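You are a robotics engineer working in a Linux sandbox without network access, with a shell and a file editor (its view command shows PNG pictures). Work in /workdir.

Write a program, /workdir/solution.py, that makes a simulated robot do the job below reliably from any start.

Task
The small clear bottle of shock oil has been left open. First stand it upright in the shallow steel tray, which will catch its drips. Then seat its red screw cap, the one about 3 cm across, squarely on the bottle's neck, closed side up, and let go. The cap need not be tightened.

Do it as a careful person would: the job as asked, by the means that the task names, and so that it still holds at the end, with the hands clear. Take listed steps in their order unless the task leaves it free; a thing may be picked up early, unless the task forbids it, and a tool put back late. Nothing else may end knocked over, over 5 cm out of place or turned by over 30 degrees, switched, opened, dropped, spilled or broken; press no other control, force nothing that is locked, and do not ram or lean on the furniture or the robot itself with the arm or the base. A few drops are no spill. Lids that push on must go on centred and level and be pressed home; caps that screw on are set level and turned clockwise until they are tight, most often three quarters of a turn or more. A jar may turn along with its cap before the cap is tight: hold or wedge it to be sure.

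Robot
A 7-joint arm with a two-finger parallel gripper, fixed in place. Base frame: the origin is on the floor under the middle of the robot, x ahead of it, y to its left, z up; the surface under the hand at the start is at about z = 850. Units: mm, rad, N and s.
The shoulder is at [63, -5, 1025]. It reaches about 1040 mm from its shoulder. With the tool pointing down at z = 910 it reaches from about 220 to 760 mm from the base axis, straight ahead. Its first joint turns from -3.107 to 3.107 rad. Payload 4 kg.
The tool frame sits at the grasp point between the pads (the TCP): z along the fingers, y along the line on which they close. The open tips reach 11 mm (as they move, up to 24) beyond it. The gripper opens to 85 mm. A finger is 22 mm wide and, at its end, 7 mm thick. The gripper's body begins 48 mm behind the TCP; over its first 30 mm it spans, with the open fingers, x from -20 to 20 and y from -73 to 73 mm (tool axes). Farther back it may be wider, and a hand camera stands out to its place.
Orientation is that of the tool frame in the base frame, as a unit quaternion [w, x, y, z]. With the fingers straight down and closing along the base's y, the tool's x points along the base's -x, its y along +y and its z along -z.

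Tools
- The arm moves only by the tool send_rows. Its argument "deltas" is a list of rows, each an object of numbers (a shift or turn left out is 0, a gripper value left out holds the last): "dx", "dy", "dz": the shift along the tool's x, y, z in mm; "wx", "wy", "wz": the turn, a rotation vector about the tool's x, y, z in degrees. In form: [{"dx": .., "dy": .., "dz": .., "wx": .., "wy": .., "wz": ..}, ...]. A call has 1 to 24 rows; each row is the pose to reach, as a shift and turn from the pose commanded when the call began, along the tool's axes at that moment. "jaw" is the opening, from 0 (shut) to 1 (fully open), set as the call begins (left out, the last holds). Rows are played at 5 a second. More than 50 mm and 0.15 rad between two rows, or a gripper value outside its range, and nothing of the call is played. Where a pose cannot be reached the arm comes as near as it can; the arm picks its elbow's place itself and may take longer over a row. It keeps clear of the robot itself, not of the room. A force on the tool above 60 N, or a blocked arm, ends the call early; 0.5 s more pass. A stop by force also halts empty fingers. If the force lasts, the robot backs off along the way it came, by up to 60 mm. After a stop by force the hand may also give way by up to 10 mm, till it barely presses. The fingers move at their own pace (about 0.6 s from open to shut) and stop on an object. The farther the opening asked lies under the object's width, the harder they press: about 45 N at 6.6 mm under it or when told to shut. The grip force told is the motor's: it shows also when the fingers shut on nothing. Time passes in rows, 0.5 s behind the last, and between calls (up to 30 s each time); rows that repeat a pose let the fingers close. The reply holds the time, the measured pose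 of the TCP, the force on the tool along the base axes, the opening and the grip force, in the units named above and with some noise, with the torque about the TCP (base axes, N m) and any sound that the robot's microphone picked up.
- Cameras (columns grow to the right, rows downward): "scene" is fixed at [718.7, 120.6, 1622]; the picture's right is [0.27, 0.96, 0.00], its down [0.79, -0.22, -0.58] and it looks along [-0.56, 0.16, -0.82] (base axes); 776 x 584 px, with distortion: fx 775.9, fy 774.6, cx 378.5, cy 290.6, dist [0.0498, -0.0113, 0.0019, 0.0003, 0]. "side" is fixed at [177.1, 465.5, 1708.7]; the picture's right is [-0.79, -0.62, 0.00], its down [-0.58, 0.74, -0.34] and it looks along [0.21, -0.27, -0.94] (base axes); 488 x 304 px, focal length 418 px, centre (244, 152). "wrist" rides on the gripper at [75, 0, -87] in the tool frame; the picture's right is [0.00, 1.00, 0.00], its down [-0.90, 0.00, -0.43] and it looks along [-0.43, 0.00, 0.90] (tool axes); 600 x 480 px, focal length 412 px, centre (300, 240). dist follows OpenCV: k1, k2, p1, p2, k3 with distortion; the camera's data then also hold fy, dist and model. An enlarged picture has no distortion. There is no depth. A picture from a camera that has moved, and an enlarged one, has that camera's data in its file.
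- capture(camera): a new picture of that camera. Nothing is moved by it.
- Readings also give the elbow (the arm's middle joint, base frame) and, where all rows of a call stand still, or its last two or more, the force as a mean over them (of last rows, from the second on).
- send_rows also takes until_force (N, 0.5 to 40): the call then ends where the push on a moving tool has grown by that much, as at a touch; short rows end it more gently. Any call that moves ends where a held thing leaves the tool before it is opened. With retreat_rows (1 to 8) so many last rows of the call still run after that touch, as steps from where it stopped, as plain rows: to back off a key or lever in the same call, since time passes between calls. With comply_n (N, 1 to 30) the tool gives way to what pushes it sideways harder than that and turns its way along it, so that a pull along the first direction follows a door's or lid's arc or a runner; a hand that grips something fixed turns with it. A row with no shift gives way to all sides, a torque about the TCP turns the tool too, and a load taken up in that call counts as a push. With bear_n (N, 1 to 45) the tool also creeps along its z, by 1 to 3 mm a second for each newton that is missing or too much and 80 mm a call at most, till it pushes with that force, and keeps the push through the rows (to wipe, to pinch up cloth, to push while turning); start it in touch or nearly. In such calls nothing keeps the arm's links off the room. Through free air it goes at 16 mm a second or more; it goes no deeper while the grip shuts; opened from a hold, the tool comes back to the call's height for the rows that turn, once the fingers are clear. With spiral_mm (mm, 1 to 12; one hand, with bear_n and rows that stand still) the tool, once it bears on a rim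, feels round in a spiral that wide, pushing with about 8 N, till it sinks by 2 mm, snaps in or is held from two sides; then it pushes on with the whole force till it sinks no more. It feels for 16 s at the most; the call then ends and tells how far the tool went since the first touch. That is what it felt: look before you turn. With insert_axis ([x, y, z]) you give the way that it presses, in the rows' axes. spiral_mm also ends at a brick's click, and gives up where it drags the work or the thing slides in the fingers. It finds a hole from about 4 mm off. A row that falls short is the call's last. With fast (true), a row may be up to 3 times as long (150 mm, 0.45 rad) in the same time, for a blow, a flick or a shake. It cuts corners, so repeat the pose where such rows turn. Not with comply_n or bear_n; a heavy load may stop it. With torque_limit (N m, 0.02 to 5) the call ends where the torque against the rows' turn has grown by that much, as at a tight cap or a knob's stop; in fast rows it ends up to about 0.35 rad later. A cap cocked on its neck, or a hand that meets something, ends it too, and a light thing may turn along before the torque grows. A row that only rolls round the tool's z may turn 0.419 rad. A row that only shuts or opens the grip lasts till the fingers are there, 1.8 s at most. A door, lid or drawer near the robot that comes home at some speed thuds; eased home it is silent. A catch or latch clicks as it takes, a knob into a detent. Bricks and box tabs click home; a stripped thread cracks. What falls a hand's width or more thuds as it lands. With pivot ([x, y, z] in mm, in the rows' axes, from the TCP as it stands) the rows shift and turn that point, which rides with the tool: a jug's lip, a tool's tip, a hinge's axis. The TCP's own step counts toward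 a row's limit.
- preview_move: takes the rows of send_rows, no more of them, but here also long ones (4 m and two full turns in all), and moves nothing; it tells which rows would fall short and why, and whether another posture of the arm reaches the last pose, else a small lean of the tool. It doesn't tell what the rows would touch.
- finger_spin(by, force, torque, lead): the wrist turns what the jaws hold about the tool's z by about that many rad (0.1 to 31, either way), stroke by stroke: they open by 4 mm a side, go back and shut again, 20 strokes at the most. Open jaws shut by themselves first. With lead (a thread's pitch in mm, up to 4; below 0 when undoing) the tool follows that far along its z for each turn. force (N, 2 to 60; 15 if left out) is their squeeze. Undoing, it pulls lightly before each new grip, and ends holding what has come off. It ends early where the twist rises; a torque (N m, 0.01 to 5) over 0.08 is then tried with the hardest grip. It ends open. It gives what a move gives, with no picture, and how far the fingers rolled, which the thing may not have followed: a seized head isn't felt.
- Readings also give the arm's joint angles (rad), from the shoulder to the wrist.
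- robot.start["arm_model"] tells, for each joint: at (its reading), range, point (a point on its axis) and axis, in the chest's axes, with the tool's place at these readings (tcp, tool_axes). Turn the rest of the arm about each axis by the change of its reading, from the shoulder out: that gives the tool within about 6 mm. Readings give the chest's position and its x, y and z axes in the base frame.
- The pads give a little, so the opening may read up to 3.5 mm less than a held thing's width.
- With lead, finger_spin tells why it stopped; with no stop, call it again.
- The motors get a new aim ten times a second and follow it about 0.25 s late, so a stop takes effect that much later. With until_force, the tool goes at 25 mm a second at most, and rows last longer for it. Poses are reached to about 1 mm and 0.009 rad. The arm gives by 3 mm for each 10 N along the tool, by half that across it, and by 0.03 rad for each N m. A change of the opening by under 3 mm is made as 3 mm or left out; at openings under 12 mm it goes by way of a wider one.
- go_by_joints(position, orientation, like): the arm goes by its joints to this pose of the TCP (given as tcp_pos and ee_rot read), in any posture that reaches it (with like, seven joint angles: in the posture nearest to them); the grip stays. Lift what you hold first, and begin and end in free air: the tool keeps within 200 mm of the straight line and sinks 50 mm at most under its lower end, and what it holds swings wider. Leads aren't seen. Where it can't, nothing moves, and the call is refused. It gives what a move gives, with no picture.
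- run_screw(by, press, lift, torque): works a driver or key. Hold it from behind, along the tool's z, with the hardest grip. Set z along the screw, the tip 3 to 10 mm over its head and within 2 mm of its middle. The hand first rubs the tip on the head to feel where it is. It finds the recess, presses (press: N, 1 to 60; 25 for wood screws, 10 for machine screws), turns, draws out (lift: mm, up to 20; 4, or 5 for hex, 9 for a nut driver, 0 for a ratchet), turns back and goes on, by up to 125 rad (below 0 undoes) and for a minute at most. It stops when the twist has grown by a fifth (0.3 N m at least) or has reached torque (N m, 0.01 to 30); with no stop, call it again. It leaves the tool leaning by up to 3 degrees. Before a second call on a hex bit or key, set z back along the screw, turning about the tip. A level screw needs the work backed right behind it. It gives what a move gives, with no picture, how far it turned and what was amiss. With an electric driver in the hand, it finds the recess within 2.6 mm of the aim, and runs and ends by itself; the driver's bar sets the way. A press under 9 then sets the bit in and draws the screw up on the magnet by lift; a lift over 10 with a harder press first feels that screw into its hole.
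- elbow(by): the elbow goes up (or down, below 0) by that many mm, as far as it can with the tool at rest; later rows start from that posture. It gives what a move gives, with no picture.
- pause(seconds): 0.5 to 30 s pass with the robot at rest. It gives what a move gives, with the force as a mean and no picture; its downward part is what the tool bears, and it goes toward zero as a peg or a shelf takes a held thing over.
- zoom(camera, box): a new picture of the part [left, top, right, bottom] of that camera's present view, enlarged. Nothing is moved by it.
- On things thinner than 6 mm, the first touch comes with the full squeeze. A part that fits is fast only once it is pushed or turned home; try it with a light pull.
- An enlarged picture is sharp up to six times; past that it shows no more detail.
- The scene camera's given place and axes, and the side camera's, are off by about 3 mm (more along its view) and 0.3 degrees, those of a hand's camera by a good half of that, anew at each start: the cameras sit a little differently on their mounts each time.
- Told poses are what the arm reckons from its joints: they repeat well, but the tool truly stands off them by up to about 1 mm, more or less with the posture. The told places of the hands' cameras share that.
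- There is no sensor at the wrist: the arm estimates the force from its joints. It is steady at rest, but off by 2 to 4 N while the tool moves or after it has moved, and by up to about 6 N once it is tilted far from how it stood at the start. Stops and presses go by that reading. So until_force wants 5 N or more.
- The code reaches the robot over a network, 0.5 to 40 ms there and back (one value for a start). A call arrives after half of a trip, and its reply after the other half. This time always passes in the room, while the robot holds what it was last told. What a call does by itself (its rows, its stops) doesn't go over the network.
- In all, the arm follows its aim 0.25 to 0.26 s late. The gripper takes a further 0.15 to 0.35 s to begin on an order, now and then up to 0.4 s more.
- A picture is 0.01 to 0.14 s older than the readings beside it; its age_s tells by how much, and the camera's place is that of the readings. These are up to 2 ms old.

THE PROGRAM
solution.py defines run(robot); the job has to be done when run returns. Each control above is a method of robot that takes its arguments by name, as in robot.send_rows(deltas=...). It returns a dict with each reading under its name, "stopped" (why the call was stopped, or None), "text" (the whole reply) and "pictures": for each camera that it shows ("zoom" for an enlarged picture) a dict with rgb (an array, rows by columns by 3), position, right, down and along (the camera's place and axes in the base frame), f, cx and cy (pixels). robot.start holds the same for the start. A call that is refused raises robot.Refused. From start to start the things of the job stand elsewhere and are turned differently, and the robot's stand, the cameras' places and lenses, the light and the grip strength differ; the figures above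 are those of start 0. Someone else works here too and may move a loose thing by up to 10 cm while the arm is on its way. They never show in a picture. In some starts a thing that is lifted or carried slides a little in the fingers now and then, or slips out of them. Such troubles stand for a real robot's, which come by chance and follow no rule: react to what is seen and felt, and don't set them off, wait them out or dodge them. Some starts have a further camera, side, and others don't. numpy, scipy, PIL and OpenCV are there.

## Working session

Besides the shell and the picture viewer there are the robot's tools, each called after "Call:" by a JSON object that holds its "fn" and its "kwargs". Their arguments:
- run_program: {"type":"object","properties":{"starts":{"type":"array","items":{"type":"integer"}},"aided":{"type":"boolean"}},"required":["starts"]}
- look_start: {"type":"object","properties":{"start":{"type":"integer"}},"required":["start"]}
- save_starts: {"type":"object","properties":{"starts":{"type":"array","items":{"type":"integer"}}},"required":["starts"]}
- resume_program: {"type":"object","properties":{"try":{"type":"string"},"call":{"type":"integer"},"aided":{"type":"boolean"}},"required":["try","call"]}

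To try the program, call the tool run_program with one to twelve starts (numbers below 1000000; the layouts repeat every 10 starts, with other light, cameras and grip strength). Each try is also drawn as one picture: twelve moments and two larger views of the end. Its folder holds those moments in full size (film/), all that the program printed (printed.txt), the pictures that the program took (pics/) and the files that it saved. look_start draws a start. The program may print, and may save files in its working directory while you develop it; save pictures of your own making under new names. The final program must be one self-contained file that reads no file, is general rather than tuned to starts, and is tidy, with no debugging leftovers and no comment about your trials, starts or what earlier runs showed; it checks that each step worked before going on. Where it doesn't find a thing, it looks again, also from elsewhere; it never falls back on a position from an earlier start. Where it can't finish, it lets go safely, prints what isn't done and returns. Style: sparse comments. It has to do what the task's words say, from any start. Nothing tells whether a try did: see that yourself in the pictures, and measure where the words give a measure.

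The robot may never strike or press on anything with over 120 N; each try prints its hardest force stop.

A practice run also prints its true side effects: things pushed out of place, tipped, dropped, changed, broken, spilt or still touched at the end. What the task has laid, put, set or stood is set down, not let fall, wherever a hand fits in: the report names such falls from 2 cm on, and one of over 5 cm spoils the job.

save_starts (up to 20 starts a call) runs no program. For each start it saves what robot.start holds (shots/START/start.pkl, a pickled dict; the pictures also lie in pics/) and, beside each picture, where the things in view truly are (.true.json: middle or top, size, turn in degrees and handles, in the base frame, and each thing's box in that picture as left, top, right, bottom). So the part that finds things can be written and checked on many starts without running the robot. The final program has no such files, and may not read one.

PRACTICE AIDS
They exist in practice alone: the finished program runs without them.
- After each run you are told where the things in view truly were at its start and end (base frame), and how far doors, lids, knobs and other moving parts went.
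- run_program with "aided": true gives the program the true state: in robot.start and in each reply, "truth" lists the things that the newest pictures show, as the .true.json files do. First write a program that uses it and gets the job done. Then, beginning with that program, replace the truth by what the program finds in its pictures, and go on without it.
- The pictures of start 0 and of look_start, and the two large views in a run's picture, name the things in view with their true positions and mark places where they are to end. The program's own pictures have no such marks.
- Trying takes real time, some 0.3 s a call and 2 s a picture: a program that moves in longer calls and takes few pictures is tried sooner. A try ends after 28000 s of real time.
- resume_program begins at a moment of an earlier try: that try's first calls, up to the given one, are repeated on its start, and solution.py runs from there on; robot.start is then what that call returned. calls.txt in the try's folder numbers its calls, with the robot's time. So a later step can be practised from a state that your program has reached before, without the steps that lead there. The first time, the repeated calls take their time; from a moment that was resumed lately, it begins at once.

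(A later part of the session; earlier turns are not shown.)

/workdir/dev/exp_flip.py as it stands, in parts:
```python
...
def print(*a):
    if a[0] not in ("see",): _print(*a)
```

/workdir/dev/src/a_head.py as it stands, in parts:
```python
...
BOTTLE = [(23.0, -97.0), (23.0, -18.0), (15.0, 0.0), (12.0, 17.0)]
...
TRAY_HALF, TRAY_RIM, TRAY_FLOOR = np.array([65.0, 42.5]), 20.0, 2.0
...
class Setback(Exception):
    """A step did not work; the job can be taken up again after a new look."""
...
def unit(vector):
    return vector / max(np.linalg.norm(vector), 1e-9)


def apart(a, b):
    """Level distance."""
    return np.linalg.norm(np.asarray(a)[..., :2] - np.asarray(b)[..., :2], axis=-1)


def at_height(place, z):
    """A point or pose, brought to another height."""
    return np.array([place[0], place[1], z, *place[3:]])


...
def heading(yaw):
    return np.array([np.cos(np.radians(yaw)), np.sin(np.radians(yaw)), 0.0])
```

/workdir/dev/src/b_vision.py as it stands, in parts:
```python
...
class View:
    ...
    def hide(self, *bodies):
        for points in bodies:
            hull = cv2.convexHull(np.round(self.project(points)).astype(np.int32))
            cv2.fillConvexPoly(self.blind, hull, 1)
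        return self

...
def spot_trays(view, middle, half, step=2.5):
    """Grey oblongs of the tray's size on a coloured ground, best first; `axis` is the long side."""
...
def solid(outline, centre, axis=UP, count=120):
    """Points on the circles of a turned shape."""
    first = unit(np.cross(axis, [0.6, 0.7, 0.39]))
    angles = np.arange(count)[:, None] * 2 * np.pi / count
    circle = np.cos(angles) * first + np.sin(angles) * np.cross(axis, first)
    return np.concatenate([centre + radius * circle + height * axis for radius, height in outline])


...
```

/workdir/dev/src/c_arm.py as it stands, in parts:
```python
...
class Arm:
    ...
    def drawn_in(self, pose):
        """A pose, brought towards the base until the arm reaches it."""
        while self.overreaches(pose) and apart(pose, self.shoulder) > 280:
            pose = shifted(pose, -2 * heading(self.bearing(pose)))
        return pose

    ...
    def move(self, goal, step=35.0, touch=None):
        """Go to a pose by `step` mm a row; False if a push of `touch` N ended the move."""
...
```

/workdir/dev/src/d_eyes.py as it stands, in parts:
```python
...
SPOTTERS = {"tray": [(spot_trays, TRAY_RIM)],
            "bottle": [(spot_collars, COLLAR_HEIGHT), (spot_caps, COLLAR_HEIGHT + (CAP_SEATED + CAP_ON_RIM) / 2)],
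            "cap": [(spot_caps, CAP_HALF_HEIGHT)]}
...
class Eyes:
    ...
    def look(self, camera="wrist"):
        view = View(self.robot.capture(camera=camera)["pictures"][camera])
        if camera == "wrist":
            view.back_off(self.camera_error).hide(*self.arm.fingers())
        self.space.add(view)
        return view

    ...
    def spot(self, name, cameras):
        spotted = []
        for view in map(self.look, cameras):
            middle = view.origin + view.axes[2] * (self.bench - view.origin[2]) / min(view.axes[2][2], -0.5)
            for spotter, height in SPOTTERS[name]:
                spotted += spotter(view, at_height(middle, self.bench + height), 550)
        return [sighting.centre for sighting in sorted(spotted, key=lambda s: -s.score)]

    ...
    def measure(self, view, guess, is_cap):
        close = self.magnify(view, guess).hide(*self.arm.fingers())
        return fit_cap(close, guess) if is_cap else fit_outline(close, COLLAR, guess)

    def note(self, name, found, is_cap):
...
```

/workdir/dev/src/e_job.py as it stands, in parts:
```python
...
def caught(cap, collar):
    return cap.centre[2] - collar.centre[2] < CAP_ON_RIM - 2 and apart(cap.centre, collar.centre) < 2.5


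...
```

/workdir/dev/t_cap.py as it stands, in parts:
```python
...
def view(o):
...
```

```bash
cd /workdir; cat dev/src/c_arm.py dev/src/d_eyes.py
```

```text
# ---------------------------------------------------------------- arm

def hand_frame(pose):
    return Rotation.from_euler("ZY", [pose[3], -pose[4]], degrees=True).as_matrix() @ np.diag([-1.0, 1.0, -1.0])


def tcp_of(pose):
    return pose[:3] - PINCH * hand_frame(pose)[:, 2]


def finger_tip(width):
    """How far the tips reach beyond the TCP."""
    return np.interp(width, [0, 28, 50, 85], [24.0, 23.0, 20.5, 11.0])


def hand_underside(width):
    """Points, in tool axes, just clear of the side of the hand that comes down first."""
    half = width / 2
    plates = [(-12, 12, half, half + 9, finger_tip(width)), (-13, 13, half, half + 20, 0),
              (-22, 22, half, half + 34, -22), (-25, 25, 0, 78, -46),
              (-50, 50, 0, 50, -76), (-68, 106, 0, 28, -78), (-56, 56, 0, 40, -150), (-56, 56, 0, 40, -220)]
    return np.array([(x, side * y, z) for x0, x1, y0, y1, z in plates for side in (-1, 1)
                     for x in np.linspace(x0, x1, int((x1 - x0) / 12) + 2)
                     for y in np.linspace(y0, y1, int((y1 - y0) / 12) + 2)])


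class Arm:
    """Moves between hand poses; `tcp` and `frame` follow what was last commanded."""

    def __init__(self, robot):
        self.robot, self.state = robot, robot.start
        joints = robot.start["arm_model"]["point"]
        self.shoulder = np.add(robot.start["chest position"], [joints[0][0], joints[0][1], joints[1][2]])
        self.adopt_measured()

    @property
    def width(self):
        return self.state["gripper_width"]

    @property
    def point(self):
        tcp, frame = self.measured()
        return tcp + PINCH * frame[:, 2]

    def measured(self):
        w, x, y, z = self.state["ee_rot"]
        return np.array(self.state["tcp_pos"], float), Rotation.from_quat([x, y, z, w]).as_matrix()

    def adopt_measured(self):
        self.tcp, self.frame = self.measured()
        yaw = np.degrees(np.arctan2(-self.frame[0, 1], self.frame[1, 1]))
        wound = self.bearing(self.tcp) + np.degrees(self.state["joint angles"][6]) - 180
        yaw += 360 * round((wound - yaw) / 360)
        lean = np.degrees(np.arctan2(-self.frame[2, 0], -self.frame[2, 2]))
        self.pose = np.array([*self.point, yaw, lean])

    def bearing(self, point):
        return yaw_of(point[:3] - self.shoulder)

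    def overreaches(self, pose):
        """Whether a pose stretches the arm, or bends the wrist, too far."""
        fingers = hand_frame(pose)[:, 2]
        span = pose[:3] - HAND_LENGTH * fingers - self.shoulder
        length = np.linalg.norm(span)
        droop = np.arccos(np.clip((length ** 2 + FOREARM ** 2 - UPPER_ARM ** 2) / (2 * length * FOREARM), -1, 1))
        forearm = Rotation.from_rotvec(droop * unit(np.cross(UP, span))).apply(span / length)
        return length > WRIST_REACH or forearm @ fingers < np.cos(WRIST_BEND)

    def reaches(self, pose):
        wrist = pose[:3] - HAND_LENGTH * hand_frame(pose)[:, 2]
        return apart(wrist, self.shoulder) > 130 and not self.overreaches(pose)

    def drawn_in(self, pose):
        """A pose, brought towards the base until the arm reaches it."""
        while self.overreaches(pose) and apart(pose, self.shoulder) > 280:
            pose = shifted(pose, -2 * heading(self.bearing(pose)))
        return pose

    def easy_pose(self, point):
        """The usual pose at a point, leaning no more than the reach asks for."""
        poses = [np.array([*point, self.bearing(point) + TURNS[0], lean]) for lean in LEANS]
        return next((pose for pose in poses if self.reaches(pose)), None)

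    def fingers(self):
        """Corners of the space that each finger and its links take up."""
        tcp, frame = self.measured()
        half, tip = self.width / 2, finger_tip(self.width) + 0.8
        pad = (12, [(half - 0.3, tip), (half + 14, tip), (half - 0.3, -20), (half + 22, -20)])
        links = (20, [(half - 2, -14), (half + 26, -14), (half - 8, -50), (78, -50)])
        return [tcp + np.array([(x, side * y, z) for x in (-depth, depth) for y, z in corners]) @ frame.T
                for depth, corners in (pad, links) for side in (-1, 1)]

    def unwind(self):
        """Bring an elbow that is swung to the side back over the arm, as all other moves expect."""
        for bearing in self.bearing(self.pose) + np.array([0, -20, 20, -45, 45]):
            if abs(self.state["joint angles"][2]) < 0.6:
                return
            pose = self.easy_pose(at_height(self.shoulder + 400 * heading(bearing), self.pose[2]))
            x, y, z, w = Rotation.from_matrix(hand_frame(pose)).as_quat().tolist()
            posture = np.radians([bearing, 15, 0, 70, 0, 90, 180 + TURNS[0]]).tolist()
            with suppress(self.robot.Refused):
                self.robot.go_by_joints(position=tcp_of(pose).tolist(), orientation=[w, x, y, z], like=posture)
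                self.settle()
                self.adopt_measured()

    def settle(self):
        self.state = self.robot.pause(seconds=0.5)

    def jaw(self, width):
        self.state = self.robot.send_rows(deltas=[{"dx": 0.0}] * 2, jaw=width / 85)

    def path(self, start, goal, step):
        """Poses from one to another, swinging round the base."""
        ends = np.array([[apart(p, self.shoulder), self.bearing(p), *p[2:]] for p in (start, goal)])
        out, swing, rise, *turn = ends[1] - ends[0]
        length = np.linalg.norm([out, np.radians(swing) * ends[:, 0].max(), rise])
        count = int(max(length / step, np.linalg.norm(turn) / 6.0)) + 1
        return [self.drawn_in(np.array([*(self.shoulder + radius * heading(bearing))[:2], *rest]))
                for radius, bearing, *rest in np.linspace(*ends, count + 1)[1:-1]] + [goal]

    def move(self, goal, step=35.0, touch=None):
        """Go to a pose by `step` mm a row; False if a push of `touch` N ended the move."""
        for _ in range(3):
            path = [*self.path(self.pose, goal, step), goal]
            for first in range(0, len(path), 24):
                if not self.play(path[first:first + 24], touch):
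                    return False
            if np.linalg.norm(self.point - goal[:3]) < 1.5:
                return True
        raise OutOfReach("the arm does not reach its pose")

    def shift(self, shift, **options):
        return self.move(shifted(self.pose, shift), **options)

    def rise_to(self, z, **options):
        if z > self.pose[2] + 2:
            self.move(self.drawn_in(at_height(self.pose, z)), **options)

    def play(self, path, touch):
        rows = []
        for pose in path:
            turn = Rotation.from_matrix(self.frame.T @ hand_frame(pose)).as_rotvec(degrees=True)
            values = np.append(self.frame.T @ (tcp_of(pose) - self.tcp), turn).tolist()
            rows.append(dict(zip(("dx", "dy", "dz", "wx", "wy", "wz"), values)))
        self.state = self.robot.send_rows(deltas=rows, **({"until_force": touch} if touch else {}))
        stopped = self.state["stopped"]
        self.pose, self.tcp, self.frame = path[-1], tcp_of(path[-1]), hand_frame(path[-1])
        if stopped or np.linalg.norm(self.point - self.pose[:3]) > 1.0:
            self.settle()
        error = self.point - self.pose[:3]
        if stopped or np.linalg.norm(error) > 1.5:
            self.adopt_measured()
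        else:
            self.tcp = self.tcp + 0.3 * error
        if stopped and not (touch and "as was asked" in stopped):
            raise Setback(stopped)
        return not stopped



# ---------------------------------------------------------------- finding things

SPOTTERS = {"tray": [(spot_trays, TRAY_RIM)],
            "bottle": [(spot_collars, COLLAR_HEIGHT), (spot_caps, COLLAR_HEIGHT + (CAP_SEATED + CAP_ON_RIM) / 2)],
            "cap": [(spot_caps, CAP_HALF_HEIGHT)]}


class Space:
    """The space above the bench in cells; those that no picture shows to be empty may be filled."""

    def __init__(self, middle, cell=10.0):
        ticks = np.arange(-900, 901, cell)
        self.cell, self.levels = cell, np.arange(cell, 200, cell)
        self.cells = np.stack(np.meshgrid(ticks, ticks, self.levels, indexing="ij"), -1) + middle
        self.votes = np.zeros(self.cells.shape[:3])

    def add(self, view):
        pixels = view.project(self.cells).reshape(len(self.cells), -1, 2)
        self.votes = np.maximum(self.votes + view.sample(emptiness(view), pixels).reshape(self.votes.shape), -6)

    def tops(self, left_out):
        """For each column, the height of what stands on the bench."""
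        filled = (self.votes < -1.5) & ~left_out[..., None]
        filled[..., 2:] &= ndimage.binary_opening(filled, np.ones((3, 3, 3)))[..., 2:]
        bodies, _ = ndimage.label(filled)
        standing = np.isin(bodies, bodies[..., 0]) & filled
        return (standing * self.levels).max(-1)

    def columns(self, points):
        index = np.round((points[..., :2] - self.cells[0, 0, 0, :2]) / self.cell).astype(int)
        return tuple(np.moveaxis(np.clip(index, 0, len(self.cells) - 1), -1, 0))


class Eyes:
    """Finds the things and keeps their last sightings; the bottle is known by its collar."""

    def __init__(self, robot, arm):
        self.robot, self.arm = robot, arm
        self.bench = BENCH_Z
        self.fixed = [camera for camera in robot.start["pictures"] if camera != "wrist"]
        self.space = Space(at_height(arm.shoulder, BENCH_Z))
        self.last = {}
        self.capped = False
        self.camera_error = 0.0

    def look(self, camera="wrist"):
        view = View(self.robot.capture(camera=camera)["pictures"][camera])
        if camera == "wrist":
            view.back_off(self.camera_error).hide(*self.arm.fingers())
        self.space.add(view)
        return view

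    def magnify(self, view, place, half=30.0):
        size = np.clip(half * view.scale(place), 40, 200) * np.array([1.25, 1.0])
        middle = np.clip(view.project(place), size, view.size - size)
        box = [int(side) for side in (*(middle - size), *(middle + size))]
        close = View(self.robot.zoom(camera="wrist", box=box)["pictures"]["zoom"])
        return close.back_off(self.camera_error)

    def go_over(self, place, height=TRAVEL):
        """Bring the hand camera as nearly over a place as the arm reaches; False if that is too far off."""
        arm = self.arm
        bearing = arm.bearing(place)
        for short in range(50, 300, 20):
            pose = arm.easy_pose(at_height(place[:3] - short * heading(bearing + TURNS[0]), self.bench + height))
            if pose is not None and abs(bearing) < 100:
                with suppress(OutOfReach):
                    arm.rise_to(self.bench + TRAVEL)
                    arm.move(pose)
                return True
        return False

    def leads(self, name):
        """Places worth a close look: the last one known, then from ever more views of the bench."""
        if name in self.last:
            yield self.last[name].centre
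        yield from self.spot(name, ["wrist", *self.fixed])
        for bearing in sorted((-40, -5, 30, 65), key=lambda b: abs(b - self.arm.bearing(self.arm.pose))):
            if self.go_over(self.arm.shoulder + 480 * heading(bearing), TRAVEL + 100):
                yield from self.spot(name, ["wrist", *self.fixed])

    def spot(self, name, cameras):
        spotted = []
        for view in map(self.look, cameras):
            middle = view.origin + view.axes[2] * (self.bench - view.origin[2]) / min(view.axes[2][2], -0.5)
            for spotter, height in SPOTTERS[name]:
                spotted += spotter(view, at_height(middle, self.bench + height), 550)
        return [sighting.centre for sighting in sorted(spotted, key=lambda s: -s.score)]

    def find(self, name):
        tried = []
        for place in self.leads(name):
            if all(apart(place, other) > 60 for other in tried) and self.go_over(place):
                tried.append(place)
                if self.see(name, place):
                    return self.last[name]
        raise GiveUp(f"the {name} is not to be found")

    def see(self, name, near, view=None):
        """Look for a thing round a place, from where the hand is."""
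        view = view or self.look()
        if name == "tray" and "bottle" in self.last:
            view.hide(solid(BOTTLE, self.last["bottle"].centre))
        for spotter, height in SPOTTERS[name]:
            for guess in spotter(view, at_height(near[:2], self.bench + height), 200 if name == "tray" else 130):
                found = guess if name == "tray" else self.measure(view, guess.centre, spotter is spot_caps)
                print("see", name, np.round(found.centre, 1), np.round(found.axis, 2), round(found.score, 2))
                if found.score > 0.7 and abs(found.centre[2] - guess.centre[2]) < 15:
                    return self.note(name, found, spotter is spot_caps)
        return None

    def measure(self, view, guess, is_cap):
        close = self.magnify(view, guess).hide(*self.arm.fingers())
        return fit_cap(close, guess) if is_cap else fit_outline(close, COLLAR, guess)

    def note(self, name, found, is_cap):
        if name == "bottle":
            self.capped = is_cap
            if is_cap:
                self.last["cap"] = found
                found = Sighting(at_height(found.centre, self.bench + TRAY_FLOOR + COLLAR_HEIGHT), UP, found.score)
        self.last[name] = found
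        return found

    def level_by_collar(self):
        """Split the collar's unexpected height between the camera's mount and the bench."""
        collar = self.last["bottle"]
        error = collar.centre[2] - COLLAR_HEIGHT - self.bench
        mount = np.clip(error, -7, 7)
        along = self.arm.frame @ CAMERA_AXIS
        self.camera_error += mount / along[2]
        self.bench += error - mount
        self.last["bottle"] = collar._replace(centre=collar.centre - along * mount / along[2])

    def see_cap_over_collar(self, guess):
        """The cap, in the hand or on the neck, and the collar below it, from one picture."""
        collar = self.last["bottle"].centre
        close = self.magnify(self.look(), (guess.centre + collar) / 2, 36.0)
        cap = fit_outline(close, CAP, guess.centre, guess.axis, self.arm.frame[:, 1])
        close.hide(solid(1.04 * np.array(CAP), cap.centre, cap.axis), *self.arm.fingers())
        return cap, fit_outline(close, COLLAR, collar)

    def clutter(self, poses, width, own):
        """For each pose, how many points under the hand lie in something other than the thing at `own`."""
        tray, bottle = self.last["tray"], self.last["bottle"].centre
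        ground = self.space.cells[:, :, 0]
        known = (beyond_tray(ground, tray) < 15) | (apart(ground, bottle) < 40) | (apart(ground, own) < 30)
        underside = hand_underside(width)
        points = np.array([tcp_of(pose) + underside @ hand_frame(pose).T for pose in poses])
        heights = points[..., 2] - self.bench
        hit = np.maximum(heights, 0) < self.space.tops(known)[self.space.columns(points)]
        hit |= (abs(beyond_tray(points, tray) + 2) < 6) & (heights < TRAY_RIM + 3)
        if apart(bottle, own) > BOTTLE_RADIUS:
            hit |= (apart(points, bottle) < BOTTLE_RADIUS + 6) & (points[..., 2] < bottle[2] + NECK_HEIGHT + 4)
        return hit.sum(1)
```

```bash
cd /workdir; cat dev/src/e_job.py
```

```text
# ---------------------------------------------------------------- the job

def seated(cap, collar):
    rise = cap.centre[2] - collar.centre[2]
    return (min(cap.score, collar.score) > 0.5 and abs(rise - CAP_SEATED) < 3
            and apart(cap.centre, collar.centre) < 2.5 and cap.axis[2] > np.cos(np.radians(6)))


def caught(cap, collar):
    return cap.centre[2] - collar.centre[2] < CAP_ON_RIM - 2 and apart(cap.centre, collar.centre) < 2.5


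def cap_pinch(cap, lean):
    """Where to pinch a cap so that the finger tips stay clear of what it rests on."""
    rest = CAP_RADIUS * np.hypot(*cap.axis[:2]) + CAP_HALF_HEIGHT * abs(cap.axis[2])
    tips = 4 * np.cos(np.radians(lean)) + 11 * abs(np.sin(np.radians(lean)))
    return cap.centre + max(-2.0, 1.6 + tips - rest) * UP


class Job:
    def __init__(self, robot):
        self.arm = Arm(robot)
        self.eyes = Eyes(robot, self.arm)
        self.hold = None
        self.cap_in_hand = None
        self.cleared = {}
        self.bottle_done = False

    def do(self):
        for _ in range(12):
            try:
                self.arm.rise_to(self.eyes.bench + TRAVEL + 50)
                self.arm.unwind()
                self.stand_bottle()
                self.cap_bottle()
                return
            except Setback as setback:
                print("Looking again:", setback)
                self.let_go()
        raise GiveUp("too many setbacks")

    # The bottle

    def stand_bottle(self):
        arm, eyes = self.arm, self.eyes
        self.bottle_done = False
        tray = eyes.find("tray")
        eyes.find("bottle")
        if not (eyes.camera_error or eyes.capped or self.bottle_in_tray()):
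            eyes.level_by_collar()
        if not self.bottle_in_tray():
            height, width = (CAP_SEATED, 2 * CAP_RADIUS) if eyes.capped else (6.5, NECK_WIDTH)
            grip = self.best_pose(self.poses_at(eyes.last["bottle"].centre + height * UP, self.leans_for(tray)))
            grip[:3] = self.approach("bottle", grip).centre + (height + 0.16 * (grip[4] - LEANS[0])) * UP
            self.grasp(grip, width)
            self.cleared.setdefault("bottle", grip)
            self.bring_over_tray(height)
            self.set_down(grip[2] + TRAY_FLOOR)
            self.release()
            view = eyes.look()
            if not (eyes.see("bottle", arm.pose, view) and eyes.see("tray", arm.pose, view) and self.bottle_in_tray()):
                raise Setback("the bottle does not stand in the tray")
        self.bottle_done = True

    def bring_over_tray(self, above_collar):
        arm, eyes = self.arm, self.eyes
        goal = self.best_pose(self.poses_at(at_height(eyes.last["tray"].centre, arm.pose[2]), [arm.pose[4]]))
        self.carry(goal, [arm.pose[2] + TRAY_RIM + 12])
        for _ in range(4):
            eyes.last["bottle"] = Sighting(arm.point - above_collar * UP, UP, 0.0)
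            tray = eyes.see("tray", arm.pose)
            if tray is None:
                break
            if apart(tray.centre, arm.pose) < 10:
                return
            arm.move(np.array([*tray.centre[:2], *arm.pose[2:]]), step=20)
        raise Setback("the tray has moved")

    def bottle_in_tray(self):
        return beyond_tray(self.eyes.last["bottle"].centre, self.eyes.last["tray"]) < -BOTTLE_RADIUS - 3

    # The cap

    def cap_bottle(self):
        arm, eyes = self.arm, self.eyes
        if eyes.capped:
            grip = self.best_pose(self.cap_poses(eyes.last["cap"]))
            self.approach("bottle", grip)
            cap, collar = eyes.see_cap_over_collar(eyes.last["cap"])
            if not seated(cap, collar):
                self.grasp_cap(cap, grip)
                self.hold = self.hold._replace(home=None)
        else:
            self.fetch_cap()
            self.bring_over_bottle()
        if self.hold:
            self.seat_cap()
            cap = self.expected_cap()
            self.release()
            cap, collar = eyes.see_cap_over_collar(cap)
            print("final", np.round(cap.centre - collar.centre, 2), np.round(cap.axis, 3), round(cap.score, 2), round(collar.score, 2))
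            if not seated(cap, collar):
                raise Setback("the cap does not sit squarely on the neck")
        arm.rise_to(eyes.bench + TRAVEL)
        if not (eyes.see("tray", collar.centre) and self.bottle_in_tray()):
            raise Setback("the bottle is no longer in the tray")

    def fetch_cap(self):
        """Take the cap closed side up, turning it over first if it lies otherwise."""
        for _ in range(6):
            cap = self.eyes.find("cap")
            for _ in range(3):
                grip = self.best_pose(self.cap_poses(cap))
                planned, cap = cap, self.approach("cap", grip)
                if planned.axis @ cap.axis > 0.95:
                    break
            self.grasp_cap(cap, grip)
            if cap.axis[2] > 0.7:
                return
            self.turn_cap_over()
        raise GiveUp("the cap does not come to lie closed side up")

    def cap_poses(self, cap):
        """Grips for a cap as it lies; on its side or its back it is to get a quarter turn from them."""
        if cap.axis[2] > 0.7:
            return self.poses_at(cap.centre, self.leans_for(self.eyes.last["tray"]))
        if cap.axis[2] < -0.7:
            return self.poses_at(cap.centre, LEANS[-1:])
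        bearing = self.arm.bearing(cap.centre)
        turns = (yaw_of(cap.axis) - bearing + np.array([180, 0])) % 360 - 360
        return [np.array([*cap.centre, bearing + turn, side * lean]) for turn, side in zip(turns, (1, -1))
                for lean in ((0, *LEANS) if side > 0 else LEANS) if -345 < turn < -15]

    def grasp_cap(self, cap, grip):
        grip[:3] = cap_pinch(cap, grip[4])
        if abs(cap.axis[2]) < 0.7:
            grip[3] += (yaw_of(cap.axis) - grip[3] + 90) % 180 - 90
        self.grasp(grip, 2 * CAP_RADIUS)
        self.cleared.setdefault("cap", grip)
        self.note_cap_in_hand(cap)

    def turn_cap_over(self):
        """Set the held cap down on a free place with its closed side turned upward as far as the hand leans."""
        arm, eyes = self.arm, self.eyes
        lean = LEAN_AHEAD if self.expected_cap().axis @ heading(arm.pose[3]) > 0.7 else LEAN_BACK
        places = [at_height(grip[:2], eyes.bench + CAP_RADIUS) for grip in self.cleared.values()]
        places = [place for place in places if beyond_tray(place, eyes.last["tray"]) > 30] or places
        goal = self.best_pose([pose for place in places for pose in self.poses_at(place, [lean])
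                               if lean * np.cos(np.radians(pose[3] - arm.bearing(pose))) > 0.45 * abs(lean)],
                              lambda pose: apart(pose, arm.shoulder) / 15 - min(beyond_tray(pose, eyes.last["tray"]), 120) / 8)
        self.carry(goal, eyes.bench + np.array([36, 55, 90, 150]))
        self.set_down(goal[2])
        eyes.last["cap"] = self.expected_cap()
        arm.jaw(arm.width + 5)
        self.release()

    def bring_over_bottle(self):
        arm, eyes = self.arm, self.eyes
        grip, collar = arm.pose, eyes.last["bottle"].centre
        above = self.best_pose(self.poses_at(collar + (CAP_ON_RIM + 15) * UP, [grip[4]]))
        way = at_height(collar - grip[:3], 0)
        if np.linalg.norm(way) > 115:
            self.carry(shifted(above, -115 * unit(way)), grip[2] + np.array([17, 32, 70, 130]))
        arm.rise_to(above[2], step=25)
        arm.move(above, step=20)
        self.check_hold()
        if not eyes.see("bottle", collar) or eyes.capped or apart(eyes.last["bottle"].centre, collar) > 8:
            raise Setback("the bottle has moved")

    def seat_cap(self):
        """Lower the cap onto the neck; where it stops on the rim, lift it and aim anew.

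        Once down on the neck the cap holds on to the bottle, so from then on it must not be lifted.
        """
        arm, home = self.arm, self.hold.home
        rim = self.eyes.last["bottle"].centre[2] + CAP_ON_RIM
        for along, across in [(0, 0)] * 3 + [(0.5, 0), (-0.5, 0), (0, 0.4), (0, -0.4), (1, 0), (-1, 0), (0, 0)]:
            cap, collar = self.line_up(along * heading(arm.pose[3]) + across * heading(arm.pose[3] + 90))
            self.hold = self.hold._replace(home=None)
            arm.shift((rim + CAP_SEATED - CAP_ON_RIM - 6 - cap.centre[2]) * UP, step=1.5, touch=5.0)
            sunk = rim - self.expected_cap().centre[2]
            print("sank", round(sunk, 1))
            if sunk > 5 or caught(cap, collar):
                return
            arm.shift((sunk + 2.5) * UP, step=3)
            self.hold = self.hold._replace(home=home)
        raise Setback("the cap does not go onto the neck")

    def line_up(self, nudge):
        """Bring the held cap, level, to just above the middle of the rim."""
        arm = self.arm
        for tries_left in range(7, -1, -1):
            cap, collar = self.see_held_cap()
            miss = collar.centre + (CAP_ON_RIM + 2) * UP + nudge - cap.centre
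            tilt = np.degrees(np.arcsin(cap.axis @ heading(arm.pose[3])))
            off = np.linalg.norm(miss[:2])
            print("miss", np.round(miss, 2), round(tilt, 1), round(cap.score, 2), round(collar.score, 2))
            aligned = off < 0.8 - 0.06 * tries_left and abs(miss[2]) < 1.5 and abs(tilt) < 2.5
            if aligned or caught(cap, collar) or not tries_left:
                return cap, collar
            goal = shifted(arm.pose, miss if off > 1.2 else miss * [0.6, 0.6, 1.0])
            if abs(tilt) >= 2.5:
                goal[4] = np.clip(goal[4] + tilt, -5, 45)
            if off > 3 or abs(tilt) >= 2.5:
                goal[2] = max(goal[2] + 3, arm.pose[2])
            arm.move(goal, step=8)

    def note_cap_in_hand(self, cap):
        tcp, frame = self.arm.measured()
        self.cap_in_hand = frame.T @ (cap.centre - tcp), frame.T @ cap.axis

    def expected_cap(self):
        tcp, frame = self.arm.measured()
        return Sighting(tcp + frame @ self.cap_in_hand[0], frame @ self.cap_in_hand[1], 0.0)

    def see_held_cap(self):
        self.check_hold()
        cap, collar = self.eyes.see_cap_over_collar(self.expected_cap())
        if cap.score < 0.5 or collar.score < 0.5:
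            raise Setback("the cap or the neck is not where it should be")
        self.note_cap_in_hand(cap)
        self.eyes.last["bottle"] = collar
        return cap, collar

    # Taking, carrying and setting down

    def leans_for(self, tray):
        """The leans with which the hand also reaches over the bottle in the tray."""
        pose = self.arm.easy_pose(at_height(tray.centre, self.eyes.bench + COLLAR_HEIGHT + 80))
        if pose is None:
            raise GiveUp("the tray is out of reach")
        return [lean for lean in LEANS if lean >= pose[4]]

    def poses_at(self, point, leans):
        return [np.array([*point, self.arm.bearing(point) + turn, lean]) for turn in TURNS for lean in leans]

    def best_pose(self, poses, cost=lambda pose: 0):
        """Of several poses, one in reach that keeps clear of other things and needs little turning."""
        arm = self.arm
        poses = [pose for pose in poses if arm.reaches(shifted(pose, 42 * UP))]
        if not poses:
            raise GiveUp("a place is out of reach")
        turn = arm.pose[3] - arm.bearing(arm.pose)
        awkward = [abs(pose[3] - arm.bearing(pose) - turn) / 30 + abs(abs(pose[4]) - 10) / 5 + cost(pose) for pose in poses]
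        clutter = self.eyes.clutter(poses, OPENING, arm.pose if self.hold else poses[0])
        best = np.argmin(clutter + awkward)
        print("pose", np.round(poses[best]), round(poses[best][3] - arm.bearing(poses[best])), clutter[0], clutter[best])
        return poses[best]

    def approach(self, name, grip):
        """Bring the open hand to just above a grip and look at the thing once more."""
        arm = self.arm
        arm.rise_to(self.eyes.bench + TRAVEL)
        arm.jaw(OPENING)
        arm.move(arm.drawn_in(at_height(grip, arm.pose[2])))
        if not arm.move(shifted(grip, 40 * UP), touch=10.0):
            raise Setback(f"something is in the way above the {name}")
        found = self.eyes.see(name, grip)
        if found is None or apart(found.centre, grip) > 12:
            raise Setback(f"the {name} has moved")
        return found

    def grasp(self, grip, width):
        arm = self.arm
        arm.move(at_height(grip, arm.pose[2]))
        self.hold = Hold(width, grip)
        if not arm.move(grip, step=5, touch=8.0):
            raise Setback("the fingers met something")
        arm.jaw(width - 3.6)
        self.check_hold()

    def holds(self):
        return self.hold is not None and abs(self.arm.width - self.hold.width) < 2.2

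    def check_hold(self):
        if not self.holds():
            raise Setback("the fingers do not hold what they should")

    def carry(self, goal, heights):
        """Lift, and go to above a goal at the lowest height that is clear."""
        arm = self.arm
        paths = [arm.path(at_height(arm.pose, z), at_height(goal, z), 15) for z in heights]
        clutter = [self.eyes.clutter(path, arm.width, arm.pose).max() for path in paths]
        print("carry", *clutter)
        z = heights[np.argmin(clutter + 4 * np.arange(len(paths)))]
        arm.rise_to(z, step=12)
        arm.move(arm.drawn_in(at_height(goal, z)), step=20)
        self.check_hold()

    def set_down(self, z):
        """Lower the held thing until it stands, which it should do with the hand at about `z`."""
        arm = self.arm
        free = arm.move(at_height(arm.pose, z + 12), step=5, touch=5.0)
        if free and arm.move(at_height(arm.pose, z - 10), step=2, touch=5.0):
            raise Setback("the held thing met nothing to stand on")

    def release(self):
        self.arm.jaw(OPENING)
        self.hold = None
        self.arm.rise_to(self.arm.pose[2] + 42, step=10)

    def let_go(self):
        """Put what is held back where it was taken, unless it rests already, and raise the hand."""
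        arm = self.arm
        try:
            if self.holds() and self.hold.home is not None:
                arm.rise_to(max(arm.pose[2] + 10, self.hold.home[2] + TRAY_RIM + 12), step=10)
                arm.move(arm.drawn_in(at_height(self.hold.home, arm.pose[2])), step=20)
                arm.move(shifted(self.hold.home, 30 * UP), step=15)
                self.set_down(self.hold.home[2])
        except Setback as setback:
            print("While letting go:", setback)
        with suppress(Setback):
            if self.hold:
                self.release()
            arm.rise_to(self.eyes.bench + TRAVEL)


def run(robot):
    job = Job(robot)
    try:
        job.do()
        print("Done: the bottle stands in the tray and its cap sits on the neck.")
    except (GiveUp, robot.Refused) as reason:
        with suppress(robot.Refused):
            job.let_go()
        left = "the cap is not seated on the bottle" if job.bottle_done else "the bottle is not in the tray, nor capped"
        print(f"Not done: {left} ({reason}).")
```

```bash
cd /workdir; for r in runs/016_*; do echo == $r; tail -n 12 $r/printed.txt | cut -c1-200; done; cat dev/exp_flip.py dev/logger.py dev/src_all.py dev/show.py dev/calls.py
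```

```text
== runs/016_start22
flip 1 [491. 206. 865.] [-0.14  0.01 -0.99] [([490.0, 206.0, 858.0], 180, -136.0)]
pose [ 486.  206.  861. -304.   30.] -330 0 0
Looking again: the cap has moved
pose [486. 206. 861. -49.  30.] -75 0 0
pose [493. 206. 864. -95. -52.] -120 0 0
carry 0 0 0 0
flip 0 [493. 209. 867.] [ 0.08  0.99 -0.14] [([491.0, 206.0, 864.0], 90, 175.0)]
pose [ 486.  206.  873. -275.   30.] -301 0 0
pose [ 493.  206.  864. -215.  -52.] -240 0 0
carry 0 0 0 0
flip 1 [492. 206. 864.] [-0.11  0.08 -0.99] []
Not done: the cap is not seated on the bottle (row 1 steps farther than a row can; nothing moved).
== runs/016_start25
pose [544. 458. 953.  13.  20.] -30 0 0
pose [382. 393. 955.  21.  20.] -30 0 0
carry 0
pose [ 506.  151.  859. -176.   30.] -195 1 0
pose [ 505.  155.  864. -176.  -52.] -195 0 0
carry 0 0 0 0
flip 0 [509. 155. 865.] [-0.99 -0.08  0.14] [([509.0, 158.0, 864.0], 89, -84.0)]
Not done: the cap is not seated on the bottle (row 1 steps farther than a row can; nothing moved).
== runs/016_start27
pose [ 497.  142.  864. -102.  -52.] -120 0 0
carry 0 0 0 0
flip 0 [499. 144. 862.] [-0.21 -0.97  0.14] [([498.0, 144.0, 864.0], 90, 168.0)]
pose [ 499.  146.  870. -102.   30.] -120 0 0
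pose [ 497.  142.  864. -102.  -52.] -120 0 0
carry 0 0 0 0
flip 1 [497. 139. 862.] [-0.04 -0.13 -0.99] [([497.0, 138.0, 858.0], 180, 105.0)]
pose [ 499.  140.  859. -252.   30.] -270 0 0
pose [ 497.  142.  864. -222.  -52.] -240 0 0
carry 0 0 0 0
flip 2 [499. 141. 864.] [ 0.74 -0.66 -0.14] [([496.0, 140.0, 864.0], 90, 48.0)]
Not done: the cap is not seated on the bottle (row 1 steps farther than a row can; nothing moved).
== runs/016_start28
pose [464. 180. 867. -36. -10.] -60 0 0
pose [463. 181. 864. -36.  38.] -60 0 0
carry 0 0 0 0
flip 3 [462. 182. 865.] [ 0.54 -0.39  0.75] [([450.0, 194.0, 858.0], 0, -87.0)]
pose [452. 194. 859.  -4.  10.] -30 0 0
pose [337. 423. 987.  27.  10.] -30 0 0
carry 0 0 0 0
miss [ -0.57  -0.38 -13.95] -0.9 0.89 0.99
miss [-0.19  0.11  0.36] -0.2 0.89 1.0
sank 8.9
final [-0.11 -0.04 15.66] [ 0.    -0.005  1.   ] 0.8 1.0
Done: the bottle stands in the tray and its cap sits on the neck.
== runs/016_start29
pose [549. 287. 860.   0.  10.] -30 0 0
pose [435. 520. 987.  24.  10.] -30 0 0
carry 0 0 0 0
miss [ -0.1    0.   -11.56] -1.0 0.96 1.0
miss [-0.45 -0.65 -0.48] -0.8 0.98 1.0
miss [-0.08  0.7   0.29] -0.7 1.0 1.0
miss [ 0.58 -0.16  0.29] -0.9 0.97 1.0
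miss [-0.52  0.42 -0.33] -0.8 0.97 1.0
miss [ 0.01 -0.46 -0.5 ] -0.9 0.99 1.0
sank 9.7
final [-0.11 -0.02 15.67] [0.029 0.015 0.999] 0.82 1.0
Done: the bottle stands in the tray and its cap sits on the neck.
== runs/016_start31
flip 0 [605. 249. 864.] [-0.81  0.57  0.13] [([604.0, 249.0, 864.0], 90, 55.0)]
pose [ 605.  249.  869. -214.   10.] -238 0 0
Looking again: the cap has moved
pose [ 605.  249.  867. -245.   30.] -270 0 0
Looking again: the fingers met something
pose [ 605.  249.  868. -245.   30.] -270 0 0
Looking again: the fingers met something
pose [605. 249. 869. -65.  30.] -90 0 0
pose [603. 250. 864. -95. -52.] -120 0 0
carry 0 0 0 0
Looking again: stopped in row 18: the held thing left the tool; the commanded pose is now the measured one
Not done: the cap is not seated on the bottle (the cap is not to be found).


EXPECT = [UP]
def fit_cap(view, guess):
    a = EXPECT[0]
    if abs(a[2]) > 0.7:
        return fit_outline(view, CAP, guess, UP * np.sign(a[2]))
    g = guess + (view.origin - guess) * 6 / (view.origin - guess)[2]
    return fit_outline(view, CAP, g, unit(at_height(a, 0)), [UP])


def _survey(self, cap):
    arm, eyes = self.arm, self.eyes
    rng = np.random.default_rng(int(cap.centre[0] * 10))
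    for turn in rng.permutation(np.arange(-30, -331, -60))[:4]:
        for lean in rng.permutation([10, 20, -10, 0, 30]):
            pose = np.array([*(cap.centre + rng.choice([45, 45, 45, 200]) * UP), arm.bearing(cap.centre) + turn + rng.uniform(0, 15), lean])
            if arm.reaches(pose) and eyes.clutter([pose], 50, cap.centre)[0] == 0:
                arm.rise_to(eyes.bench + 170)
                arm.move(arm.drawn_in(at_height(pose, max(pose[2], eyes.bench + 170))))
                arm.move(pose)
                eyes.robot.tag = repr(["survey", cap.centre.tolist(), cap.axis.tolist()])
                eyes.magnify(eyes.look(), cap.centre)
                eyes.robot.tag = ""
                break


def _fetch(self):
    arm, eyes = self.arm, self.eyes
    for step in range(4):
        cap = eyes.find("cap")
        _survey(self, cap)
        if step == 0:
            poses = self.poses_at(cap.centre, [30.0])
        elif step == 1:
            b = arm.bearing(cap.centre)
            poses = [np.array([*cap.centre, b + (yaw_of(cap.axis) - b) % 360 - 360, l]) for l in (0., 10., 20., 30.)]
        else:
            poses = self.cap_poses(cap)
        grip = self.best_pose(poses, lambda p: -p[4] / 2 if step == 1 else 0)
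        cap = self.approach("cap", grip)
        self.grasp_cap(cap, grip)
        global LEAN_AHEAD
        LEAN_AHEAD = -52.0 if step == 1 else 38.0
        self.turn_cap_over()
        EXPECT[0] = eyes.last["cap"].axis
        EXPECT[0] = [unit(at_height(EXPECT[0], 0)), -UP, unit(at_height(EXPECT[0], 0)), UP][step]
        t = [t for t in eyes.robot.capture(camera="wrist")["truth"] if t["name"] == "lid"]
        _print("flip", step, np.round(eyes.last["cap"].centre), np.round(eyes.last["cap"].axis, 2), [(x["centre"], x["tilt"], x["yaw"]) for x in t])
    _fetch0(self)


_fetch0 = Job.fetch_cap
Job.fetch_cap = _fetch
_print = print
def print(*a):
    if a[0] not in ("see",): _print(*a)


class _Logged:
    def __init__(self, robot):
        self._r = robot; self.start = robot.start; self.Refused = robot.Refused; self.log = []; self.tag = ''; self.notes = []
        self._add('start', {}, robot.start)
    def _add(self, name, kw, r):
        r = dict(r)
        if r.get('truth'):
            r['truth'] = [t for t in r['truth'] if t['name'] in ('lid', 'shock oil bottle', 'steel parts tray') and 'centre' in t]
        r['pictures'] = {c: dict(p, rgb=cv2.imencode('.png', p['rgb'], [16, 1])[1]) for c, p in (r.get('pictures') or {}).items()}
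        import traceback
        where = [f.name for f in traceback.extract_stack() if 'solution' in f.filename][:-2]
        self.log.append(dict(call=name, kw=kw, r=r, tag=self.tag, where=where))
    def __getattr__(self, name):
        def call(**kw):
            r = getattr(self._r, name)(**kw); self._add(name, kw, r); return r
        return call


_run = run


def run(robot):
    import pickle
    robot = _Logged(robot)
    try:
        _run(robot)
    finally:
        pickle.dump(robot.log, open('log.pkl', 'wb'))
import glob,sys,pickle,json,time
sys.path.insert(0,'/workdir/dev')
for f in sorted(glob.glob('/workdir/dev/src/[a-e]_*.py')): exec(compile(open(f).read(),f,'exec'))
from logs import load,tru
from mont import mont
from lib0 import quat2R
np.set_printoptions(precision=2,suppress=True,linewidth=200,sign=' ')
TRAYS={0:(314,399),1:(475,490),2:(363,448),3:(527,470),4:(343,357),5:(379,393),6:(493,508),7:(367,381),8:(336,421),9:(436,520)}
class Replay:
    class Refused(Exception): pass
    def __init__(s,d,stop=9999): s.L=load(d); s.i=0; s.start=s.L[0]['r']; s.stop=stop
    def __getattr__(s,name):
        def call(**kw):
            s.i+=1
            if s.i>=min(len(s.L),s.stop) or s.L[s.i]['call']!=name: raise StopIteration(s.i)
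            return s.L[s.i]['r']
        return call
def pictures(d):
    """index, log entry, camera, View, Arm at that time"""
    L=load(d); arm=Arm(type('R',(),{'start':L[0]['r']}))
    for i,l in enumerate(L):
        r=l['r']
        if 'tcp_pos' in r: arm.state=r
        for c,p in r['pictures'].items():
            v=View(p)
            if c=='wrist': v.hide(*arm.fingers())
            v.tcp,v.R=arm.measured(); v.fingers=arm.fingers(); v.width=arm.width; v.point=arm.point; v.T={k:np.array(t['centre']) for k,t in tru(l).items()}
            yield i,l,c,v
def draw(v,outline,fit,col=(0,255,0),im=None):
    im=v.rgb.astype(np.uint8).copy() if im is None else im
    h=cv2.convexHull((v.project(solid(outline,fit.centre,fit.axis))*16).astype(np.int32))
    for p in h[::3,0]: cv2.circle(im,tuple(int(x) for x in p),12,col,-1,16,4)
    return im
import sys
from logs import *
from mont import mont
L=load(sys.argv[1]); a,b=(int(sys.argv[2]),int(sys.argv[3])) if len(sys.argv)>3 else (0,999)
ims=[]
for i,l in enumerate(L):
    if not a<=i<=b: continue
    r=l['r']; w='>'.join(l['where'][3:])
    if 'tcp_pos' in r:
        k={x:y for x,y in l['kw'].items() if x not in('deltas','like','orientation','position')}
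        print(i,w,l['call'][:5],len(l['kw'].get('deltas',[])),k,r['tcp_pos'],'F',r['force'],'w',r['gripper_width'],(r['stopped'] or '')[:50], 'THUD' if 'heard' in r['text'] else '')
    else:
        print(i,w,l['call'],{k:t['centre']+[t['tilt']] for k,t in tru(l).items() if k!='tray'})
    for c,p in r['pictures'].items(): ims.append((f'{i} {c}',p['rgb']))
if ims: mont(ims[:16],'dev/a.png',4,450,360)
import pickle,numpy as np,sys
np.set_printoptions(precision=2,suppress=True,linewidth=200)
L=pickle.load(open(sys.argv[1]+'/log.pkl','rb'))
for i in range(int(sys.argv[2]),min(int(sys.argv[3]),len(L))):
    l=L[i]; r=l['r']
    if 'tcp_pos' in r and l['call']!='pause': print(i,'>'.join(l['where'][4:]),len(l['kw'].get('deltas',[])),r['tcp_pos'],np.array(r['joint angles']),r['gripper_width'],[x[:170] for x in r['text'].split('\n') if not x.startswith(('clock','tcp_pos','ee_rot','force','moment','gripper_','joint','elbow','chest','mean force'))])
```

```bash
cd /workdir; python - <<'E'
import re
def sub(f,a,b):
    s=open(f).read(); assert s.count(a)==1,(f,a,s.count(a)); open(f,'w').write(s.replace(a,b))
sub('dev/src/c_arm.py','''        return [self.drawn_in(np.array([*(self.shoulder + radius * heading(bearing))[:2], *rest]))
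                for radius, bearing, *rest in np.linspace(*ends, count + 1)[1:-1]] + [goal]
''','''        poses = [self.drawn_in(np.array([*(self.shoulder + radius * heading(bearing))[:2], *rest]))
                 for radius, bearing, *rest in np.linspace(*ends, count + 1)[1:-1]]
        return [pose for a, b in zip([start, *poses], [*poses, goal])
                for pose in np.linspace(a, b, int(np.linalg.norm(b[:3] - a[:3]) / 40) + 2)[1:]]
''')
sub('dev/src/d_eyes.py','''        view = view or self.look()
        if name == "tray" and "bottle" in self.last:
            view.hide(solid(BOTTLE, self.last["bottle"].centre))
        for spotter, height in SPOTTERS[name]:
            for guess in spotter(view, at_height(near[:2], self.bench + height), 200 if name == "tray" else 130):
                found = guess if name == "tray" else self.measure(view, guess.centre, spotter is spot_caps)
                print("see", name, np.round(found.centre, 1), np.round(found.axis, 2), round(found.score, 2))
                if found.score > 0.7 and abs(found.centre[2] - guess.centre[2]) < 15:
                    return self.note(name, found, spotter is spot_caps)
        return None
''','''        view = view or self.look()
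        if name == "tray":
            return self.see_tray(near, view)
        for spotter, height in SPOTTERS[name]:
            middle = at_height(near[:2], self.bench + height)
            guesses = [spot.centre for spot in spotter(view, middle, 130)]
            if all(apart(guess, middle) > 10 for guess in guesses):
                guesses.append(middle)
            for guess in guesses:
                found = self.measure(view, guess, spotter is spot_caps)
                print("see", name, np.round(found.centre, 1), np.round(found.axis, 2), round(found.score, 2))
                if found.score > 0.7 and abs(found.centre[2] - guess[2]) < 18:
                    return self.note(name, found, spotter is spot_caps)
        return None

    def see_tray(self, near, view):
        if "bottle" in self.last:
            view.hide(solid(BOTTLE, self.last["bottle"].centre))
        for found in spot_trays(view, at_height(near[:2], self.bench + TRAY_RIM), 200):
            print("see tray", np.round(found.centre, 1), np.round(found.axis, 2), round(found.score, 2))
            if found.score > 0.7:
                return self.note("tray", found, False)
        return None
''')
sub('dev/src/e_job.py','''        self.cap_in_hand = frame.T @ (cap.centre - tcp), frame.T @ cap.axis
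''','''        self.cap_in_hand = frame.T @ (cap.centre - tcp) * [1, 0, 1], unit(frame.T @ cap.axis * [1, 0, 1])
''')
sub('dev/src/e_job.py','''            if aligned or caught(cap, collar) or not tries_left:
                return cap, collar
''','''            if aligned or caught(cap, collar) or (off < 1.5 and not tries_left):
                return cap, collar
''')
sub('dev/src/e_job.py','''            arm.move(goal, step=8)

''','''            arm.move(goal, step=8)
        raise Setback("the cap does not come to stay over the neck")

''')
E
dev/build.sh dev/logger.py
```

```text
1036 solution.py
```

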